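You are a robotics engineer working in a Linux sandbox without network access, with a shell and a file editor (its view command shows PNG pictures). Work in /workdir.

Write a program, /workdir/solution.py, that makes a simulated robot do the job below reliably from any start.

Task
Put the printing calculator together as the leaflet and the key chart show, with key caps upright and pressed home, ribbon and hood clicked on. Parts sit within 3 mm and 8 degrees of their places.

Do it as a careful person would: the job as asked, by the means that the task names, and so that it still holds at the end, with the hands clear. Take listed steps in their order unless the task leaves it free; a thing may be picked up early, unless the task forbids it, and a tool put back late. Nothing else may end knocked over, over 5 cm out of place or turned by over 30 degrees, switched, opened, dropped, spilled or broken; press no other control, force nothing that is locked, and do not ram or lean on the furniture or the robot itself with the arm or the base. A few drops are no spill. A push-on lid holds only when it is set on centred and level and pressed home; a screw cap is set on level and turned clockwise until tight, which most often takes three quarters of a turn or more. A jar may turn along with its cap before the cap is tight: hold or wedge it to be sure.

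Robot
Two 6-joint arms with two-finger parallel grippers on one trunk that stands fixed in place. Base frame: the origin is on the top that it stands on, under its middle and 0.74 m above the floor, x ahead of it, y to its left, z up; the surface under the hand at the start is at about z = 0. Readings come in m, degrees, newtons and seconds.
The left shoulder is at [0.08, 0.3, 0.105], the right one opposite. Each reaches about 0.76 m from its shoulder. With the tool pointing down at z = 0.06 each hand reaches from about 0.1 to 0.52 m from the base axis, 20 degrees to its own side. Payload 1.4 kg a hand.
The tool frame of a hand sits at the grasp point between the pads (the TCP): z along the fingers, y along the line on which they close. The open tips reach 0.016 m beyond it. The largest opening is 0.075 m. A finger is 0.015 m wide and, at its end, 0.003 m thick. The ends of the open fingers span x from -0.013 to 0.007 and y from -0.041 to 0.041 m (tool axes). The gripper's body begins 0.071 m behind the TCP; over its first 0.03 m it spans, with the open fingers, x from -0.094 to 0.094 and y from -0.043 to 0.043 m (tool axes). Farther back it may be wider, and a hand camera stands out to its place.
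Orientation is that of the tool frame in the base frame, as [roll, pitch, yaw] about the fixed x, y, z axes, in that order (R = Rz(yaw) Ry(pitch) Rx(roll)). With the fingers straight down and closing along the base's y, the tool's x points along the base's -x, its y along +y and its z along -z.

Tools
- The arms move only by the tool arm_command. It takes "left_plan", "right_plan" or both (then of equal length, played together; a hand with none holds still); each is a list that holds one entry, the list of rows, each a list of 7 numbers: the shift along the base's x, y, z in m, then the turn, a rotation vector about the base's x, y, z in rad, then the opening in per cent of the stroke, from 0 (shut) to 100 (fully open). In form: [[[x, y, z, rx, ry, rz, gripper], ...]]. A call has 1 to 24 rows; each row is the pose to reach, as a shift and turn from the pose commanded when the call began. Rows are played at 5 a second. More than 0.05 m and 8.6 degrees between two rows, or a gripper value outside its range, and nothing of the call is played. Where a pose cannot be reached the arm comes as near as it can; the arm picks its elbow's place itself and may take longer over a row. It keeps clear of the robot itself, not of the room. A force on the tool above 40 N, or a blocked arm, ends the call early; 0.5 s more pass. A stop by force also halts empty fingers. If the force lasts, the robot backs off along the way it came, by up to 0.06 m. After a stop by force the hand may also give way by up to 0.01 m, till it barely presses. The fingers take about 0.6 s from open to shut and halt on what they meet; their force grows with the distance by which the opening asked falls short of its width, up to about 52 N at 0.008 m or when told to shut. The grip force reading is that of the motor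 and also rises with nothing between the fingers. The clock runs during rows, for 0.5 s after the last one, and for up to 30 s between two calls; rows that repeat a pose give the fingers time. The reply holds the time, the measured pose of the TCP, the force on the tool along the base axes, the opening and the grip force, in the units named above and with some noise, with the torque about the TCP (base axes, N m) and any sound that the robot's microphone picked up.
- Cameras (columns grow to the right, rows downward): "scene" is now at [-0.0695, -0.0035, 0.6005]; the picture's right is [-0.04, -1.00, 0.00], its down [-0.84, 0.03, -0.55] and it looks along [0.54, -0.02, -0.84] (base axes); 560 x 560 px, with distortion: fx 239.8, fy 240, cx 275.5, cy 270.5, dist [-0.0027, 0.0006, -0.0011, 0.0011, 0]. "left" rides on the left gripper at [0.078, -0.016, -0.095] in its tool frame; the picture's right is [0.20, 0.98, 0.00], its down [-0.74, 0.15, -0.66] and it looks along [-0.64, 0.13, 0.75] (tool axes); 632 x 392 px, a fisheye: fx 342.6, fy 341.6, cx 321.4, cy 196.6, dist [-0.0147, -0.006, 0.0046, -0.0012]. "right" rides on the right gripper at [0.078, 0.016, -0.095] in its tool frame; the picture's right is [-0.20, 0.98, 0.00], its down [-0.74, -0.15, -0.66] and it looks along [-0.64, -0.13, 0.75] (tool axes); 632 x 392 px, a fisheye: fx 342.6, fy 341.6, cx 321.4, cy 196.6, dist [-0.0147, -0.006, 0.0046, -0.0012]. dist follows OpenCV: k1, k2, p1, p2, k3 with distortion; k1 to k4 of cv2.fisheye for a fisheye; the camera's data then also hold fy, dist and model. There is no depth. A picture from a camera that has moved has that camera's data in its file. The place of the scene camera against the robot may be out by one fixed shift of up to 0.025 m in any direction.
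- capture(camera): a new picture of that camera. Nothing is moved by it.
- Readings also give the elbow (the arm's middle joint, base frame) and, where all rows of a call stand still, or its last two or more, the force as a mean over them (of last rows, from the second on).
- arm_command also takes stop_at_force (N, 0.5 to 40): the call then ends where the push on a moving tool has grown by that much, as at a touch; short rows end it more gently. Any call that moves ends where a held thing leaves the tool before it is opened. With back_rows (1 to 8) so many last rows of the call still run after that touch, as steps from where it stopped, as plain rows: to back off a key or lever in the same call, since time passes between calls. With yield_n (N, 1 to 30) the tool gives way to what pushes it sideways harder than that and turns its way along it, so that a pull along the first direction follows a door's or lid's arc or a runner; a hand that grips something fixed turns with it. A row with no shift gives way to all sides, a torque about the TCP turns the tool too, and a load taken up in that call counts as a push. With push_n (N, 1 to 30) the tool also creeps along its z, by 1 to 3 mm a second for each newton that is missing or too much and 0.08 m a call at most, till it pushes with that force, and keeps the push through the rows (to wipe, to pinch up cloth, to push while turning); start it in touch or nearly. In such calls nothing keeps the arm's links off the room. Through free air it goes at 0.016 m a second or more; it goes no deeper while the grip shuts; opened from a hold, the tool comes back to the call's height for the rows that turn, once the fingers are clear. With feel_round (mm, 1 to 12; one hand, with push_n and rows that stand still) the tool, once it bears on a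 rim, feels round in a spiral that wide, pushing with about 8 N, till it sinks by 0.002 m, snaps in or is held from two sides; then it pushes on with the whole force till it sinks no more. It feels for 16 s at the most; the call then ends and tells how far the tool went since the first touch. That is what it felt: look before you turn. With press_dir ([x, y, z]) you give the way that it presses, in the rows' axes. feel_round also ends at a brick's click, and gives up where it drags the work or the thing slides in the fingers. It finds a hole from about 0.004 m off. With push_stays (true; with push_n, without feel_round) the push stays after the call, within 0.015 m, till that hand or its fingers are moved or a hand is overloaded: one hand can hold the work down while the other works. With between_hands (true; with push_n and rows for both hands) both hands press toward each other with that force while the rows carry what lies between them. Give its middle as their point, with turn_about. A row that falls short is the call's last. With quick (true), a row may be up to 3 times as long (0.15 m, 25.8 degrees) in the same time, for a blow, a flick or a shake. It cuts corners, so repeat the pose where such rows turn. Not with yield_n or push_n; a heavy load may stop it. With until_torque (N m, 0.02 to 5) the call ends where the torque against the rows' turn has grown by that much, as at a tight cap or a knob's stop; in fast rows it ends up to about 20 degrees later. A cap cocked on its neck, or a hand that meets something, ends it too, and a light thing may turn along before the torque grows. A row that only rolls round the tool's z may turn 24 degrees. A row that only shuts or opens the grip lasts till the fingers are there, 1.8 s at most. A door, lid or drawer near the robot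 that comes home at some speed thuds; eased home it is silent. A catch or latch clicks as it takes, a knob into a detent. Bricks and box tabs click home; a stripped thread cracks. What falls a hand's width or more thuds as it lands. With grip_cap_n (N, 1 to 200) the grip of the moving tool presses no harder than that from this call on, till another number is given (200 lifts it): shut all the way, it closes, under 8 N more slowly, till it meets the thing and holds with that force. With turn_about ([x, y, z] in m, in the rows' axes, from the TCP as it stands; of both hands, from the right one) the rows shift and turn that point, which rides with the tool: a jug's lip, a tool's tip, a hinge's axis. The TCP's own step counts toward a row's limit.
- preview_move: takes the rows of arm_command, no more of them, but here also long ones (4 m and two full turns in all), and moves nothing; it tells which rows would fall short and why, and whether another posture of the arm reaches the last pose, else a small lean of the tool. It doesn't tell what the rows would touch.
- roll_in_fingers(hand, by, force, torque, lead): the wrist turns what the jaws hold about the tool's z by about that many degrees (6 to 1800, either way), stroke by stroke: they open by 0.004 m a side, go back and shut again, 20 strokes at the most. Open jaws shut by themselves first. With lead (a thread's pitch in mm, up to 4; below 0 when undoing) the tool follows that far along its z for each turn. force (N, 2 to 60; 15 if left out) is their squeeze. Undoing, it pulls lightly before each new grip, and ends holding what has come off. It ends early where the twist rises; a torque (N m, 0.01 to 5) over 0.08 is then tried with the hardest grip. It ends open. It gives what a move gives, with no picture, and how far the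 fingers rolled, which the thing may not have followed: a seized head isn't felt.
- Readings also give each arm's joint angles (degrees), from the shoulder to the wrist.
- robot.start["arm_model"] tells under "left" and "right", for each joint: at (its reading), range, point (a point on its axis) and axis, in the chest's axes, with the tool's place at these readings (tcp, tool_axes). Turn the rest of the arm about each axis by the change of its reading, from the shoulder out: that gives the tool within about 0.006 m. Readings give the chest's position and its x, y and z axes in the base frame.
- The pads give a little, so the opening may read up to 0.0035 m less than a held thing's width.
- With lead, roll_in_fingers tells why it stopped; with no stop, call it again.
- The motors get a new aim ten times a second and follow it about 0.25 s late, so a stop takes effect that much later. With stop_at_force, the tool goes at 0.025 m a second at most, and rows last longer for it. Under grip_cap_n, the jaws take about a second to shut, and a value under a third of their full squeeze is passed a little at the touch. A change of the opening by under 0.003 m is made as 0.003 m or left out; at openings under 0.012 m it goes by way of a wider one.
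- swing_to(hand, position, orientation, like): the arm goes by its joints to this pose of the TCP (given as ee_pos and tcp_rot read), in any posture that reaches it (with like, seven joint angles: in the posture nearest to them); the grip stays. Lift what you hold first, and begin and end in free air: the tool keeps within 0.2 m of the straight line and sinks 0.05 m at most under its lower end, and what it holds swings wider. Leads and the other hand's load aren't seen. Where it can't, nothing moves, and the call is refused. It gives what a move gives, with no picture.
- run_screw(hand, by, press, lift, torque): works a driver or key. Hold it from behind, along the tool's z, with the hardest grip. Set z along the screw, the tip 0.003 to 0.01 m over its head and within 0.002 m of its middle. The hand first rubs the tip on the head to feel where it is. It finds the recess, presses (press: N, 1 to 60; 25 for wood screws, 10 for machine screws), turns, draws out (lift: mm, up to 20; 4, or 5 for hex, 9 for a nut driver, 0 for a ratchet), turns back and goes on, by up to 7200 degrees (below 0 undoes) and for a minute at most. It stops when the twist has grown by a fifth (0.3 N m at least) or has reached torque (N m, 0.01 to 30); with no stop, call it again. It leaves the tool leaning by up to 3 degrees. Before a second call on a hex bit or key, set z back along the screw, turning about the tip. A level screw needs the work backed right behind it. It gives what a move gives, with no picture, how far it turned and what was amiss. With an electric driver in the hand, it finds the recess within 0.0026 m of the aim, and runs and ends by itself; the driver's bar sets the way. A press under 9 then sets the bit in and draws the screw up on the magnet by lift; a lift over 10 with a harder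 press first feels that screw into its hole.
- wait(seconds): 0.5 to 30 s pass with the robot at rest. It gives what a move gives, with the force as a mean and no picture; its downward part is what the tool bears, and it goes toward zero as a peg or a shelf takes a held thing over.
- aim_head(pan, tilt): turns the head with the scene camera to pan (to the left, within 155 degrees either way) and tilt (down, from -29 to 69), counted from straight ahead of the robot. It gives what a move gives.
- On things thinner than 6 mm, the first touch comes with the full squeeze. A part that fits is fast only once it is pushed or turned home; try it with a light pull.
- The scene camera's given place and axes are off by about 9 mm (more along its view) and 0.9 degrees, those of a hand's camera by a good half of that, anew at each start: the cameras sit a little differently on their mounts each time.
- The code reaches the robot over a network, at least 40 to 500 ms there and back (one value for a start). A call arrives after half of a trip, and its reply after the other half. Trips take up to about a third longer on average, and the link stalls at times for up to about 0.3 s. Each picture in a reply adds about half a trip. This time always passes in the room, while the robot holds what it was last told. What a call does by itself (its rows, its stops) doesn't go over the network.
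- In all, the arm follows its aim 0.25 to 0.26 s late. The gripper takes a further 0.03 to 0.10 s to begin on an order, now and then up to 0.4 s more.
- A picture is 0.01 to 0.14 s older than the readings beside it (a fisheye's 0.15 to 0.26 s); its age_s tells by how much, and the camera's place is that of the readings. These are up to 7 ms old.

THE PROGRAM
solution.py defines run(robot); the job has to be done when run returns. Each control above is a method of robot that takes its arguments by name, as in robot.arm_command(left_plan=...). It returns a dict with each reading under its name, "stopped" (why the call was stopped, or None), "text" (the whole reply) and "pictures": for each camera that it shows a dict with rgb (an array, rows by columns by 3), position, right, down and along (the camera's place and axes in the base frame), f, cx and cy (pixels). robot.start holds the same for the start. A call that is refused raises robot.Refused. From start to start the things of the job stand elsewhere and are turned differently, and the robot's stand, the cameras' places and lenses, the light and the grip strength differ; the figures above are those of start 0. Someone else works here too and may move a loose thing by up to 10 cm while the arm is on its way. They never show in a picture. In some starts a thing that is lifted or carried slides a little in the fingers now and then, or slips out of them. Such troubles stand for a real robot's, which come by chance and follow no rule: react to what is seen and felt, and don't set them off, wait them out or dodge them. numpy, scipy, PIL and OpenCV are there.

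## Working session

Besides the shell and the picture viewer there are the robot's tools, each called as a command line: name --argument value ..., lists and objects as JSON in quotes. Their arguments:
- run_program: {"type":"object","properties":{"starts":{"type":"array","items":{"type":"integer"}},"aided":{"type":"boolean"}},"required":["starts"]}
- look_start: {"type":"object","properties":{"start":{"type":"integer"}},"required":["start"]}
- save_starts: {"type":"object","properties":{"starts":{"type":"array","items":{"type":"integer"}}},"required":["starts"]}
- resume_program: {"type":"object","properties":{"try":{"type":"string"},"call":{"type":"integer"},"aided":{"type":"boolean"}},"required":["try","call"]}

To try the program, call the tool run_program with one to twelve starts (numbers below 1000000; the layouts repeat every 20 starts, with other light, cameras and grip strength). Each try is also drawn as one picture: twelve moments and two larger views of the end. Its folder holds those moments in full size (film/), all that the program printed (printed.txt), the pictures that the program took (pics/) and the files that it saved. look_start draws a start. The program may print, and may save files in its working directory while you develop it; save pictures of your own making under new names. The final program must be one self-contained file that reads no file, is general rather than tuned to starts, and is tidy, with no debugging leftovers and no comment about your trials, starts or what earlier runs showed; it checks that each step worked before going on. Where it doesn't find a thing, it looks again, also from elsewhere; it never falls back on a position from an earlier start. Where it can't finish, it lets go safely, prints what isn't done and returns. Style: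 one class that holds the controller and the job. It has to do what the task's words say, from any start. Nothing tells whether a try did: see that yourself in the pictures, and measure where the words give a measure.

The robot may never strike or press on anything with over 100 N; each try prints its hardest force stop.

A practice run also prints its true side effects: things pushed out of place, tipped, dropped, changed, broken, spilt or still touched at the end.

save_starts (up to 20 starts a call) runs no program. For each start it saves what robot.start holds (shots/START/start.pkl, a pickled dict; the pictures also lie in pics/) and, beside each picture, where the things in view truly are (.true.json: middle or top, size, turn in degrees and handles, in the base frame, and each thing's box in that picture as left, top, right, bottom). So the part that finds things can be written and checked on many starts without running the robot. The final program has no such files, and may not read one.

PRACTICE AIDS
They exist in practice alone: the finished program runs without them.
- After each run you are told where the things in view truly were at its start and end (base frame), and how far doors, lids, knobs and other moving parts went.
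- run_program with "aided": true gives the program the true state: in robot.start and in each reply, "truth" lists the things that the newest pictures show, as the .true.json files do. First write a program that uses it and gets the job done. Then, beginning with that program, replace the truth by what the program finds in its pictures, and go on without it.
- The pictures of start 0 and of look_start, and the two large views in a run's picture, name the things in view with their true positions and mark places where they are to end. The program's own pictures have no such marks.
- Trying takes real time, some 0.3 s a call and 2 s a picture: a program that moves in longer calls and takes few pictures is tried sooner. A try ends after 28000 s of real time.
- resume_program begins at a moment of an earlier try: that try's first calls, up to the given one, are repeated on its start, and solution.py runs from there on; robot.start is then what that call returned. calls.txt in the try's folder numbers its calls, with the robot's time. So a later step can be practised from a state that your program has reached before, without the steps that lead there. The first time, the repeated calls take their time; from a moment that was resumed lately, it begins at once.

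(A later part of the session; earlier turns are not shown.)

run_program --starts '[500,501,502,503,504,505,506,507,508,509,510,511]' --aided false

```text
start 500: the program ran to its end; ended at 996 s after 428 calls; force stops 0; side effects: none; picture: runs/044_start500/film.png
truly, at the start (base frame, m): paper roll middle [0.34, -0.185, 0.028], turned -90.0 degrees; zero key cap middle [0.226, 0.244, 0.011], turned -98.0 degrees; one key cap middle [0.344, 0.244, 0.011], turned -91.0 degrees; two key cap middle [0.255, -0.17, 0.011], turned 6.0 degrees; three key cap middle [0.404, 0.184, 0.011], turned -94.0 degrees; four key cap middle [0.284, 0.244, 0.011], turned -177.0 degrees; five key cap middle [0.404, 0.304, 0.011], turned -97.0 degrees; six key cap middle [0.255, -0.29, 0.011], turned -90.0 degrees; seven key cap middle [0.344, 0.184, 0.011], turned 7.0 degrees; eight key cap middle [0.255, -0.23, 0.011], turned -93.0 degrees; nine key cap middle [0.344, 0.304, 0.011], turned -176.0 degrees; total key cap middle [0.284, 0.184, 0.011], turned -96.0 degrees; plus key cap middle [0.404, 0.244, 0.011], turned -89.0 degrees; minus key cap middle [0.284, 0.304, 0.011], turned 8.0 degrees; ribbon cassette middle [0.34, -0.285, 0.012], turned -90.0 degrees; printer hood middle [0.423, -0.23, 0.016], turned -90.0 degrees
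truly, at the end (base frame, m): paper roll middle [0.457, 0.0, 0.078], turned -90.0 degrees; zero key cap middle [0.245, 0.021, 0.04], turned -89.0 degrees; one key cap middle [0.276, 0.052, 0.046], turned -90.0 degrees; two key cap middle [0.276, 0.021, 0.046], turned -90.0 degrees; three key cap middle [0.276, -0.01, 0.046], turned -90.0 degrees; four key cap middle [0.307, 0.052, 0.052], turned -90.0 degrees; five key cap middle [0.307, 0.021, 0.052], turned -90.0 degrees; six key cap middle [0.307, -0.01, 0.052], turned -90.0 degrees; seven key cap middle [0.338, 0.052, 0.058], turned -90.0 degrees; eight key cap middle [0.338, 0.021, 0.058], turned -90.0 degrees; nine key cap middle [0.338, -0.01, 0.058], turned -90.0 degrees; total key cap middle [0.276, -0.05, 0.046], turned -89.0 degrees; plus key cap middle [0.307, -0.05, 0.052], turned -90.0 degrees; minus key cap middle [0.338, -0.05, 0.058], turned -90.0 degrees; printer hood middle [0.389, 0.0, 0.062], turned -90.0 degrees; key tray middle [0.324, 0.244, 0.006], turned -90.0 degrees
the calculator is put together

start 501: the program ran to its end; ended at 1093 s after 463 calls; force stops 0; side effects: none; picture: runs/044_start501/film.png
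truly, at the start (base frame, m): paper roll middle [0.34, -0.235, 0.028], turned -90.0 degrees; zero key cap middle [0.242, 0.18, 0.011], turned -98.0 degrees; one key cap middle [0.36, 0.18, 0.011], turned -91.0 degrees; two key cap middle [0.255, -0.22, 0.011], turned 6.0 degrees; three key cap middle [0.42, 0.12, 0.011], turned -94.0 degrees; four key cap middle [0.3, 0.18, 0.011], turned -177.0 degrees; five key cap middle [0.42, 0.24, 0.011], turned -97.0 degrees; six key cap middle [0.255, -0.34, 0.011], turned -90.0 degrees; seven key cap middle [0.36, 0.12, 0.011], turned 7.0 degrees; eight key cap middle [0.255, -0.28, 0.011], turned -93.0 degrees; nine key cap middle [0.36, 0.24, 0.011], turned -176.0 degrees; total key cap middle [0.3, 0.12, 0.011], turned -96.0 degrees; plus key cap middle [0.42, 0.18, 0.011], turned -89.0 degrees; minus key cap middle [0.3, 0.24, 0.011], turned 8.0 degrees; ribbon cassette middle [0.34, -0.335, 0.012], turned -90.0 degrees; printer hood middle [0.423, -0.28, 0.016], turned -90.0 degrees
truly, at the end (base frame, m): paper roll middle [0.457, -0.051, 0.078], turned -90.0 degrees; zero key cap middle [0.245, -0.029, 0.04], turned -90.0 degrees; one key cap middle [0.276, 0.002, 0.046], turned -90.0 degrees; two key cap middle [0.276, -0.029, 0.046], turned -90.0 degrees; three key cap middle [0.276, -0.06, 0.046], turned -90.0 degrees; four key cap middle [0.307, 0.002, 0.052], turned -90.0 degrees; five key cap middle [0.307, -0.029, 0.052], turned -91.0 degrees; six key cap middle [0.307, -0.06, 0.052], turned -90.0 degrees; seven key cap middle [0.338, 0.002, 0.058], turned -90.0 degrees; eight key cap middle [0.338, -0.029, 0.058], turned -90.0 degrees; nine key cap middle [0.338, -0.06, 0.058], turned -90.0 degrees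; total key cap middle [0.276, -0.1, 0.046], turned -90.0 degrees; plus key cap middle [0.307, -0.1, 0.052], turned -90.0 degrees; minus key cap middle [0.338, -0.1, 0.058], turned -90.0 degrees; printer hood middle [0.389, -0.05, 0.062], turned -89.0 degrees; hood tray middle [0.34, -0.28, 0.006], turned -90.0 degrees
the calculator is put together

start 502: the program ran to its end; ended at 812 s after 431 calls; force stops 0; side effects: none; picture: runs/044_start502/film.png
truly, at the start (base frame, m): paper roll middle [0.29, -0.185, 0.028], turned -90.0 degrees; zero key cap middle [0.178, 0.229, 0.011], turned -100.0 degrees; one key cap middle [0.296, 0.225, 0.011], turned -93.0 degrees; two key cap middle [0.205, -0.17, 0.011], turned 6.0 degrees; three key cap middle [0.354, 0.163, 0.011], turned -96.0 degrees; four key cap middle [0.236, 0.227, 0.011], turned -179.0 degrees; five key cap middle [0.357, 0.283, 0.011], turned -99.0 degrees; six key cap middle [0.205, -0.29, 0.011], turned -90.0 degrees; seven key cap middle [0.294, 0.165, 0.011], turned 5.0 degrees; eight key cap middle [0.205, -0.23, 0.011], turned -93.0 degrees; nine key cap middle [0.297, 0.285, 0.011], turned -178.0 degrees; total key cap middle [0.234, 0.167, 0.011], turned -98.0 degrees; plus key cap middle [0.355, 0.223, 0.011], turned -91.0 degrees; minus key cap middle [0.237, 0.287, 0.011], turned 6.0 degrees; ribbon cassette middle [0.29, -0.285, 0.012], turned -90.0 degrees; printer hood middle [0.373, -0.23, 0.016], turned -90.0 degrees
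truly, at the end (base frame, m): paper roll middle [0.407, 0.0, 0.078], turned -90.0 degrees; zero key cap middle [0.195, 0.021, 0.04], turned -89.0 degrees; one key cap middle [0.226, 0.052, 0.046], turned -90.0 degrees; two key cap middle [0.226, 0.021, 0.046], turned -90.0 degrees; three key cap middle [0.226, -0.01, 0.046], turned -90.0 degrees; four key cap middle [0.257, 0.052, 0.052], turned -90.0 degrees; five key cap middle [0.257, 0.021, 0.052], turned -90.0 degrees; six key cap middle [0.257, -0.01, 0.052], turned -89.0 degrees; seven key cap middle [0.288, 0.052, 0.058], turned -90.0 degrees; eight key cap middle [0.288, 0.021, 0.058], turned -90.0 degrees; nine key cap middle [0.288, -0.01, 0.058], turned -90.0 degrees; total key cap middle [0.226, -0.05, 0.046], turned -90.0 degrees; plus key cap middle [0.257, -0.05, 0.052], turned -90.0 degrees; minus key cap middle [0.288, -0.05, 0.058], turned -90.0 degrees; printer hood middle [0.339, 0.0, 0.062], turned -90.0 degrees; hood tray middle [0.29, -0.23, 0.006], turned -90.0 degrees
the calculator is put together

start 503: the program ran to its end; ended at 840 s after 428 calls; force stops 0; side effects: none; picture: runs/044_start503/film.png
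truly, at the start (base frame, m): paper roll middle [0.34, -0.085, 0.028], turned -90.0 degrees; zero key cap middle [0.224, 0.333, 0.011], turned -98.0 degrees; one key cap middle [0.342, 0.334, 0.011], turned -91.0 degrees; two key cap middle [0.255, -0.07, 0.011], turned 6.0 degrees; three key cap middle [0.402, 0.274, 0.011], turned -94.0 degrees; four key cap middle [0.282, 0.333, 0.011], turned -177.0 degrees; five key cap middle [0.401, 0.394, 0.011], turned -97.0 degrees; six key cap middle [0.255, -0.19, 0.011], turned -90.0 degrees; seven key cap middle [0.342, 0.274, 0.011], turned 7.0 degrees; eight key cap middle [0.255, -0.13, 0.011], turned -93.0 degrees; nine key cap middle [0.341, 0.394, 0.011], turned -176.0 degrees; total key cap middle [0.282, 0.273, 0.011], turned -96.0 degrees; plus key cap middle [0.402, 0.334, 0.011], turned -89.0 degrees; minus key cap middle [0.281, 0.393, 0.011], turned 8.0 degrees; ribbon cassette middle [0.34, -0.185, 0.012], turned -90.0 degrees; printer hood middle [0.423, -0.13, 0.016], turned -90.0 degrees
truly, at the end (base frame, m): paper roll middle [0.457, 0.099, 0.078], turned -90.0 degrees; zero key cap middle [0.245, 0.121, 0.04], turned -90.0 degrees; one key cap middle [0.276, 0.152, 0.046], turned -90.0 degrees; two key cap middle [0.276, 0.121, 0.046], turned -90.0 degrees; three key cap middle [0.276, 0.09, 0.046], turned -90.0 degrees; four key cap middle [0.307, 0.152, 0.052], turned -90.0 degrees; five key cap middle [0.307, 0.121, 0.052], turned -90.0 degrees; six key cap middle [0.307, 0.09, 0.052], turned -90.0 degrees; seven key cap middle [0.338, 0.152, 0.058], turned -91.0 degrees; eight key cap middle [0.338, 0.121, 0.058], turned -90.0 degrees; nine key cap middle [0.338, 0.09, 0.058], turned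 -90.0 degrees; total key cap middle [0.276, 0.05, 0.046], turned -90.0 degrees; plus key cap middle [0.307, 0.05, 0.052], turned -91.0 degrees; minus key cap middle [0.338, 0.05, 0.058], turned -90.0 degrees; printer hood middle [0.389, 0.1, 0.062], turned -90.0 degrees; key tray middle [0.322, 0.333, 0.006], turned -90.0 degrees
the calculator is put together

start 504: the program ran to its end; ended at 1019 s after 433 calls; force stops 0; side effects: none; picture: runs/044_start504/film.png
truly, at the start (base frame, m): paper roll middle [0.34, -0.185, 0.028], turned -90.0 degrees; zero key cap middle [0.235, 0.236, 0.011], turned -95.0 degrees; one key cap middle [0.352, 0.241, 0.011], turned -88.0 degrees; two key cap middle [0.255, -0.17, 0.011], turned 6.0 degrees; three key cap middle [0.415, 0.184, 0.011], turned -91.0 degrees; four key cap middle [0.293, 0.238, 0.011], turned -174.0 degrees; five key cap middle [0.409, 0.304, 0.011], turned -94.0 degrees; six key cap middle [0.255, -0.29, 0.011], turned -90.0 degrees; seven key cap middle [0.355, 0.181, 0.011], turned 10.0 degrees; eight key cap middle [0.255, -0.23, 0.011], turned -93.0 degrees; nine key cap middle [0.35, 0.301, 0.011], turned -173.0 degrees; total key cap middle [0.295, 0.178, 0.011], turned -93.0 degrees; plus key cap middle [0.412, 0.244, 0.011], turned -86.0 degrees; minus key cap middle [0.29, 0.298, 0.011], turned 11.0 degrees; ribbon cassette middle [0.34, -0.285, 0.012], turned -90.0 degrees; printer hood middle [0.423, -0.23, 0.016], turned -90.0 degrees
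truly, at the end (base frame, m): paper roll middle [0.457, -0.001, 0.078], turned -90.0 degrees; zero key cap middle [0.245, 0.021, 0.04], turned -89.0 degrees; one key cap middle [0.276, 0.052, 0.046], turned -91.0 degrees; two key cap middle [0.276, 0.021, 0.046], turned -90.0 degrees; three key cap middle [0.276, -0.01, 0.046], turned -90.0 degrees; four key cap middle [0.307, 0.052, 0.052], turned -90.0 degrees; five key cap middle [0.307, 0.021, 0.052], turned -89.0 degrees; six key cap middle [0.307, -0.01, 0.052], turned -91.0 degrees; seven key cap middle [0.338, 0.052, 0.058], turned -91.0 degrees; eight key cap middle [0.338, 0.021, 0.058], turned -90.0 degrees; nine key cap middle [0.338, -0.01, 0.058], turned -90.0 degrees; total key cap middle [0.276, -0.05, 0.046], turned -90.0 degrees; plus key cap middle [0.307, -0.05, 0.052], turned -90.0 degrees; minus key cap middle [0.338, -0.05, 0.058], turned -90.0 degrees; printer hood middle [0.389, 0.0, 0.062], turned -90.0 degrees; key tray middle [0.332, 0.24, 0.006], turned -87.0 degrees
the calculator is put together

start 505: the program ran to its end; ended at 943 s after 458 calls; force stops 0; side effects: none; picture: runs/044_start505/film.png
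truly, at the start (base frame, m): paper roll middle [0.34, -0.185, 0.028], turned -90.0 degrees; zero key cap middle [0.238, 0.243, 0.011], turned -99.0 degrees; one key cap middle [0.356, 0.241, 0.011], turned -92.0 degrees; two key cap middle [0.255, -0.17, 0.011], turned 6.0 degrees; three key cap middle [0.416, 0.181, 0.011], turned -95.0 degrees; four key cap middle [0.296, 0.242, 0.011], turned -178.0 degrees; five key cap middle [0.417, 0.301, 0.011], turned -98.0 degrees; six key cap middle [0.255, -0.29, 0.011], turned -90.0 degrees; seven key cap middle [0.356, 0.181, 0.011], turned 6.0 degrees; eight key cap middle [0.255, -0.23, 0.011], turned -93.0 degrees; nine key cap middle [0.357, 0.301, 0.011], turned -177.0 degrees; total key cap middle [0.296, 0.182, 0.011], turned -97.0 degrees; plus key cap middle [0.416, 0.241, 0.011], turned -90.0 degrees; minus key cap middle [0.297, 0.302, 0.011], turned 7.0 degrees; ribbon cassette middle [0.34, -0.285, 0.012], turned -90.0 degrees; printer hood middle [0.423, -0.23, 0.016], turned -90.0 degrees
truly, at the end (base frame, m): paper roll middle [0.457, 0.0, 0.078], turned -90.0 degrees; zero key cap middle [0.245, 0.021, 0.04], turned -89.0 degrees; one key cap middle [0.276, 0.052, 0.046], turned -90.0 degrees; two key cap middle [0.276, 0.021, 0.046], turned -89.0 degrees; three key cap middle [0.276, -0.01, 0.046], turned -90.0 degrees; four key cap middle [0.307, 0.052, 0.052], turned -91.0 degrees; five key cap middle [0.307, 0.021, 0.052], turned -90.0 degrees; six key cap middle [0.307, -0.01, 0.052], turned -90.0 degrees; seven key cap middle [0.338, 0.052, 0.058], turned -90.0 degrees; eight key cap middle [0.338, 0.021, 0.058], turned -90.0 degrees; nine key cap middle [0.338, -0.01, 0.058], turned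 -90.0 degrees; total key cap middle [0.276, -0.05, 0.046], turned -90.0 degrees; plus key cap middle [0.307, -0.05, 0.052], turned -90.0 degrees; minus key cap middle [0.338, -0.05, 0.058], turned -90.0 degrees; printer hood middle [0.389, 0.0, 0.062], turned -90.0 degrees; key tray middle [0.337, 0.242, 0.006], turned -91.0 degrees
the calculator is put together

start 506: the program ran to its end; ended at 1001 s after 437 calls; force stops 0; side effects: none; picture: runs/044_start506/film.png
truly, at the start (base frame, m): paper roll middle [0.34, -0.135, 0.028], turned -90.0 degrees; zero key cap middle [0.23, 0.314, 0.011], turned -98.0 degrees; one key cap middle [0.348, 0.315, 0.011], turned -91.0 degrees; two key cap middle [0.255, -0.12, 0.011], turned 6.0 degrees; three key cap middle [0.408, 0.255, 0.011], turned -94.0 degrees; four key cap middle [0.288, 0.314, 0.011], turned -177.0 degrees; five key cap middle [0.408, 0.375, 0.011], turned -97.0 degrees; six key cap middle [0.255, -0.24, 0.011], turned -90.0 degrees; seven key cap middle [0.348, 0.255, 0.011], turned 7.0 degrees; eight key cap middle [0.255, -0.18, 0.011], turned -93.0 degrees; nine key cap middle [0.348, 0.375, 0.011], turned -176.0 degrees; total key cap middle [0.288, 0.254, 0.011], turned -96.0 degrees; plus key cap middle [0.408, 0.315, 0.011], turned -89.0 degrees; minus key cap middle [0.288, 0.374, 0.011], turned 8.0 degrees; ribbon cassette middle [0.34, -0.235, 0.012], turned -90.0 degrees; printer hood middle [0.423, -0.18, 0.016], turned -90.0 degrees
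truly, at the end (base frame, m): paper roll middle [0.457, 0.05, 0.078], turned -90.0 degrees; zero key cap middle [0.245, 0.071, 0.04], turned -90.0 degrees; one key cap middle [0.276, 0.102, 0.046], turned -90.0 degrees; two key cap middle [0.276, 0.071, 0.046], turned -89.0 degrees; three key cap middle [0.276, 0.04, 0.046], turned -90.0 degrees; four key cap middle [0.307, 0.102, 0.052], turned -90.0 degrees; five key cap middle [0.307, 0.071, 0.052], turned -90.0 degrees; six key cap middle [0.307, 0.04, 0.052], turned -90.0 degrees; seven key cap middle [0.338, 0.102, 0.058], turned -90.0 degrees; eight key cap middle [0.338, 0.071, 0.058], turned -90.0 degrees; nine key cap middle [0.338, 0.04, 0.058], turned -90.0 degrees; total key cap middle [0.276, 0.0, 0.046], turned -89.0 degrees; plus key cap middle [0.307, 0.0, 0.052], turned -90.0 degrees; minus key cap middle [0.338, 0.0, 0.058], turned -90.0 degrees; printer hood middle [0.389, 0.05, 0.062], turned -90.0 degrees; key tray middle [0.328, 0.315, 0.006], turned -90.0 degrees
the calculator is put together

start 507: the program ran to its end; ended at 803 s after 431 calls; force stops 0; side effects: none; picture: runs/044_start507/film.png
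truly, at the start (base frame, m): paper roll middle [0.29, -0.185, 0.028], turned -90.0 degrees; zero key cap middle [0.178, 0.256, 0.011], turned -102.0 degrees; one key cap middle [0.296, 0.248, 0.011], turned -95.0 degrees; two key cap middle [0.205, -0.17, 0.011], turned 6.0 degrees; three key cap middle [0.351, 0.184, 0.011], turned -98.0 degrees; four key cap middle [0.236, 0.252, 0.011], turned 179.0 degrees; five key cap middle [0.36, 0.303, 0.011], turned -101.0 degrees; six key cap middle [0.205, -0.29, 0.011], turned -90.0 degrees; seven key cap middle [0.292, 0.188, 0.011], turned 3.0 degrees; eight key cap middle [0.205, -0.23, 0.011], turned -93.0 degrees; nine key cap middle [0.3, 0.308, 0.011], turned 180.0 degrees; total key cap middle [0.232, 0.192, 0.011], turned -100.0 degrees; plus key cap middle [0.356, 0.243, 0.011], turned -93.0 degrees; minus key cap middle [0.24, 0.312, 0.011], turned 4.0 degrees; ribbon cassette middle [0.29, -0.285, 0.012], turned -90.0 degrees; printer hood middle [0.373, -0.23, 0.016], turned -90.0 degrees
truly, at the end (base frame, m): paper roll middle [0.407, 0.0, 0.078], turned -90.0 degrees; zero key cap middle [0.195, 0.021, 0.04], turned -90.0 degrees; one key cap middle [0.226, 0.052, 0.046], turned -90.0 degrees; two key cap middle [0.226, 0.021, 0.046], turned -90.0 degrees; three key cap middle [0.226, -0.01, 0.046], turned -90.0 degrees; four key cap middle [0.257, 0.052, 0.052], turned -91.0 degrees; five key cap middle [0.257, 0.021, 0.052], turned -90.0 degrees; six key cap middle [0.257, -0.01, 0.052], turned -89.0 degrees; seven key cap middle [0.288, 0.052, 0.058], turned -90.0 degrees; eight key cap middle [0.288, 0.021, 0.058], turned -90.0 degrees; nine key cap middle [0.288, -0.01, 0.058], turned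 -90.0 degrees; total key cap middle [0.226, -0.05, 0.046], turned -91.0 degrees; plus key cap middle [0.257, -0.05, 0.052], turned -90.0 degrees; minus key cap middle [0.288, -0.05, 0.058], turned -90.0 degrees; printer hood middle [0.339, 0.0, 0.062], turned -90.0 degrees; key tray middle [0.276, 0.249, 0.006], turned -94.0 degrees
the calculator is put together

start 508: the program ran to its end; ended at 813 s after 412 calls; force stops 0; side effects: none; picture: runs/044_start508/film.png
truly, at the start (base frame, m): paper roll middle [0.34, -0.135, 0.028], turned -90.0 degrees; zero key cap middle [0.242, 0.28, 0.011], turned -98.0 degrees; one key cap middle [0.36, 0.28, 0.011], turned -91.0 degrees; two key cap middle [0.255, -0.12, 0.011], turned 6.0 degrees; three key cap middle [0.42, 0.22, 0.011], turned -94.0 degrees; four key cap middle [0.3, 0.28, 0.011], turned -177.0 degrees; five key cap middle [0.42, 0.34, 0.011], turned -97.0 degrees; six key cap middle [0.255, -0.24, 0.011], turned -90.0 degrees; seven key cap middle [0.36, 0.22, 0.011], turned 7.0 degrees; eight key cap middle [0.255, -0.18, 0.011], turned -93.0 degrees; nine key cap middle [0.36, 0.34, 0.011], turned -176.0 degrees; total key cap middle [0.3, 0.22, 0.011], turned -96.0 degrees; plus key cap middle [0.42, 0.28, 0.011], turned -89.0 degrees; minus key cap middle [0.3, 0.34, 0.011], turned 8.0 degrees; ribbon cassette middle [0.34, -0.235, 0.012], turned -90.0 degrees; printer hood middle [0.423, -0.18, 0.016], turned -90.0 degrees
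truly, at the end (base frame, m): paper roll middle [0.457, 0.051, 0.078], turned -90.0 degrees; zero key cap middle [0.245, 0.071, 0.04], turned -90.0 degrees; one key cap middle [0.276, 0.102, 0.046], turned -90.0 degrees; two key cap middle [0.276, 0.071, 0.046], turned -90.0 degrees; three key cap middle [0.276, 0.04, 0.046], turned -90.0 degrees; four key cap middle [0.307, 0.102, 0.052], turned -90.0 degrees; five key cap middle [0.307, 0.071, 0.052], turned -90.0 degrees; six key cap middle [0.307, 0.04, 0.052], turned -89.0 degrees; seven key cap middle [0.338, 0.102, 0.058], turned -90.0 degrees; eight key cap middle [0.338, 0.071, 0.058], turned -90.0 degrees; nine key cap middle [0.338, 0.04, 0.058], turned -90.0 degrees; total key cap middle [0.276, 0.0, 0.046], turned -90.0 degrees; plus key cap middle [0.307, 0.0, 0.052], turned -90.0 degrees; minus key cap middle [0.338, 0.0, 0.058], turned -91.0 degrees; printer hood middle [0.389, 0.05, 0.062], turned -90.0 degrees; key tray middle [0.34, 0.28, 0.006], turned -90.0 degrees
the calculator is put together

start 509: the program ran to its end; ended at 819 s after 439 calls; force stops 0; side effects: none; picture: runs/044_start509/film.png
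truly, at the start (base frame, m): paper roll middle [0.34, -0.085, 0.028], turned -90.0 degrees; zero key cap middle [0.227, 0.347, 0.011], turned -98.0 degrees; one key cap middle [0.345, 0.347, 0.011], turned -91.0 degrees; two key cap middle [0.255, -0.07, 0.011], turned 6.0 degrees; three key cap middle [0.405, 0.288, 0.011], turned -94.0 degrees; four key cap middle [0.285, 0.347, 0.011], turned -177.0 degrees; five key cap middle [0.405, 0.408, 0.011], turned -97.0 degrees; six key cap middle [0.255, -0.19, 0.011], turned -90.0 degrees; seven key cap middle [0.345, 0.287, 0.011], turned 7.0 degrees; eight key cap middle [0.255, -0.13, 0.011], turned -93.0 degrees; nine key cap middle [0.345, 0.407, 0.011], turned -176.0 degrees; total key cap middle [0.285, 0.287, 0.011], turned -96.0 degrees; plus key cap middle [0.405, 0.348, 0.011], turned -89.0 degrees; minus key cap middle [0.285, 0.407, 0.011], turned 8.0 degrees; ribbon cassette middle [0.34, -0.185, 0.012], turned -90.0 degrees; printer hood middle [0.423, -0.13, 0.016], turned -90.0 degrees
truly, at the end (base frame, m): paper roll middle [0.458, 0.1, 0.078], turned -90.0 degrees; zero key cap middle [0.245, 0.121, 0.04], turned -90.0 degrees; one key cap middle [0.276, 0.152, 0.046], turned -90.0 degrees; two key cap middle [0.276, 0.121, 0.046], turned -90.0 degrees; three key cap middle [0.276, 0.09, 0.046], turned -90.0 degrees; four key cap middle [0.307, 0.152, 0.052], turned -90.0 degrees; five key cap middle [0.307, 0.121, 0.052], turned -90.0 degrees; six key cap middle [0.307, 0.09, 0.052], turned -90.0 degrees; seven key cap middle [0.338, 0.152, 0.058], turned -91.0 degrees; eight key cap middle [0.338, 0.121, 0.058], turned -90.0 degrees; nine key cap middle [0.338, 0.09, 0.058], turned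 -90.0 degrees; total key cap middle [0.276, 0.05, 0.046], turned -90.0 degrees; plus key cap middle [0.307, 0.05, 0.052], turned -89.0 degrees; minus key cap middle [0.338, 0.05, 0.058], turned -90.0 degrees; printer hood middle [0.389, 0.1, 0.062], turned -90.0 degrees; key tray middle [0.325, 0.347, 0.006], turned -90.0 degrees
the calculator is put together

start 510: the program ran to its end; ended at 890 s after 424 calls; force stops 0; side effects: none; picture: runs/044_start510/film.png
truly, at the start (base frame, m): paper roll middle [0.34, -0.235, 0.028], turned -90.0 degrees; zero key cap middle [0.236, 0.219, 0.011], turned -99.0 degrees; one key cap middle [0.354, 0.216, 0.011], turned -92.0 degrees; two key cap middle [0.255, -0.22, 0.011], turned 6.0 degrees; three key cap middle [0.412, 0.155, 0.011], turned -95.0 degrees; four key cap middle [0.294, 0.217, 0.011], turned -178.0 degrees; five key cap middle [0.415, 0.275, 0.011], turned -98.0 degrees; six key cap middle [0.255, -0.34, 0.011], turned -90.0 degrees; seven key cap middle [0.352, 0.156, 0.011], turned 6.0 degrees; eight key cap middle [0.255, -0.28, 0.011], turned -93.0 degrees; nine key cap middle [0.355, 0.276, 0.011], turned -177.0 degrees; total key cap middle [0.292, 0.157, 0.011], turned -97.0 degrees; plus key cap middle [0.414, 0.215, 0.011], turned -90.0 degrees; minus key cap middle [0.295, 0.277, 0.011], turned 7.0 degrees; ribbon cassette middle [0.34, -0.335, 0.012], turned -90.0 degrees; printer hood middle [0.423, -0.28, 0.016], turned -90.0 degrees
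truly, at the end (base frame, m): paper roll middle [0.457, -0.049, 0.078], turned -90.0 degrees; zero key cap middle [0.245, -0.029, 0.04], turned -89.0 degrees; one key cap middle [0.276, 0.002, 0.046], turned -90.0 degrees; two key cap middle [0.276, -0.029, 0.046], turned -90.0 degrees; three key cap middle [0.276, -0.06, 0.046], turned -90.0 degrees; four key cap middle [0.307, 0.002, 0.052], turned -89.0 degrees; five key cap middle [0.307, -0.029, 0.052], turned -90.0 degrees; six key cap middle [0.307, -0.06, 0.052], turned -90.0 degrees; seven key cap middle [0.338, 0.002, 0.058], turned -90.0 degrees; eight key cap middle [0.338, -0.029, 0.058], turned -90.0 degrees; nine key cap middle [0.338, -0.06, 0.058], turned -90.0 degrees; total key cap middle [0.276, -0.1, 0.046], turned -89.0 degrees; plus key cap middle [0.307, -0.1, 0.052], turned -90.0 degrees; minus key cap middle [0.338, -0.1, 0.058], turned -90.0 degrees; printer hood middle [0.389, -0.05, 0.062], turned -90.0 degrees; hood tray middle [0.34, -0.28, 0.006], turned -90.0 degrees
the calculator is put together

start 511: the program ran to its end; ended at 1051 s after 456 calls; force stops 0; side effects: none; picture: runs/044_start511/film.png
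truly, at the start (base frame, m): paper roll middle [0.34, -0.185, 0.028], turned -90.0 degrees; zero key cap middle [0.236, 0.229, 0.011], turned -97.0 degrees; one key cap middle [0.354, 0.232, 0.011], turned -90.0 degrees; two key cap middle [0.255, -0.17, 0.011], turned 6.0 degrees; three key cap middle [0.415, 0.173, 0.011], turned -93.0 degrees; four key cap middle [0.294, 0.231, 0.011], turned -176.0 degrees; five key cap middle [0.412, 0.293, 0.011], turned -96.0 degrees; six key cap middle [0.255, -0.29, 0.011], turned -90.0 degrees; seven key cap middle [0.355, 0.172, 0.011], turned 8.0 degrees; eight key cap middle [0.255, -0.23, 0.011], turned -93.0 degrees; nine key cap middle [0.352, 0.292, 0.011], turned -175.0 degrees; total key cap middle [0.295, 0.171, 0.011], turned -95.0 degrees; plus key cap middle [0.414, 0.233, 0.011], turned -88.0 degrees; minus key cap middle [0.292, 0.291, 0.011], turned 9.0 degrees; ribbon cassette middle [0.34, -0.285, 0.012], turned -90.0 degrees; printer hood middle [0.423, -0.23, 0.016], turned -90.0 degrees
truly, at the end (base frame, m): paper roll middle [0.458, 0.0, 0.078], turned -90.0 degrees; zero key cap middle [0.245, 0.021, 0.04], turned -89.0 degrees; one key cap middle [0.276, 0.052, 0.046], turned -91.0 degrees; two key cap middle [0.276, 0.021, 0.046], turned -90.0 degrees; three key cap middle [0.276, -0.01, 0.046], turned -90.0 degrees; four key cap middle [0.307, 0.052, 0.052], turned -90.0 degrees; five key cap middle [0.307, 0.021, 0.052], turned -90.0 degrees; six key cap middle [0.307, -0.01, 0.052], turned -92.0 degrees; seven key cap middle [0.338, 0.052, 0.058], turned -90.0 degrees; eight key cap middle [0.338, 0.021, 0.058], turned -90.0 degrees; nine key cap middle [0.338, -0.01, 0.058], turned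 -90.0 degrees; total key cap middle [0.276, -0.05, 0.046], turned -90.0 degrees; plus key cap middle [0.307, -0.05, 0.052], turned -90.0 degrees; minus key cap middle [0.338, -0.05, 0.058], turned -90.0 degrees; printer hood middle [0.389, 0.0, 0.062], turned -90.0 degrees; key tray middle [0.333, 0.231, 0.006], turned -89.0 degrees
the calculator is put together
```

View /workdir/runs/044_start511/film.png

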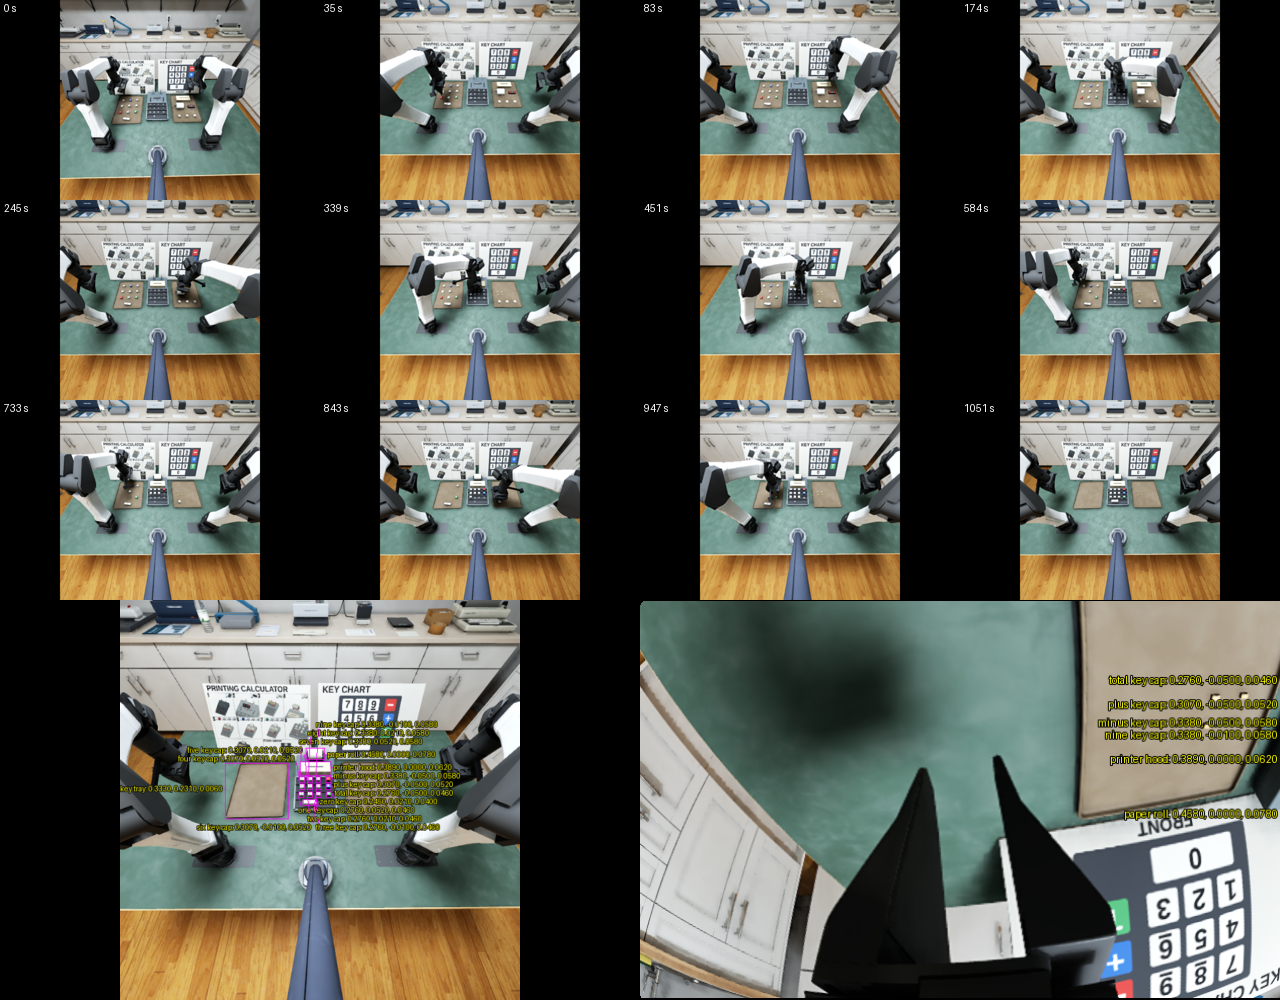

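```bash
cd /workdir; for d in runs/044_start*; do echo $d $(cat $d/printed.txt | tr '\n' '|'); done; ls runs/044_start511; head -5 runs/044_start511/calls.txt | cut -c1-300
```

```text
runs/044_start500 the calculator is put together|
runs/044_start501 the calculator is put together|
runs/044_start502 the calculator is put together|
runs/044_start503 the calculator is put together|
runs/044_start504 the calculator is put together|
runs/044_start505 the calculator is put together|
runs/044_start506 the calculator is put together|
runs/044_start507 the calculator is put together|
runs/044_start508 the calculator is put together|
runs/044_start509 the calculator is put together|
runs/044_start510 the calculator is put together|
runs/044_start511 the calculator is put together|
calls.txt
film
film.png
pics
printed.txt
solution.py
1 2.6 s arm_command
2 5.2 s arm_command
3 6.7 s aim_head
4 7.0 s capture
5 11.1 s arm_command
```

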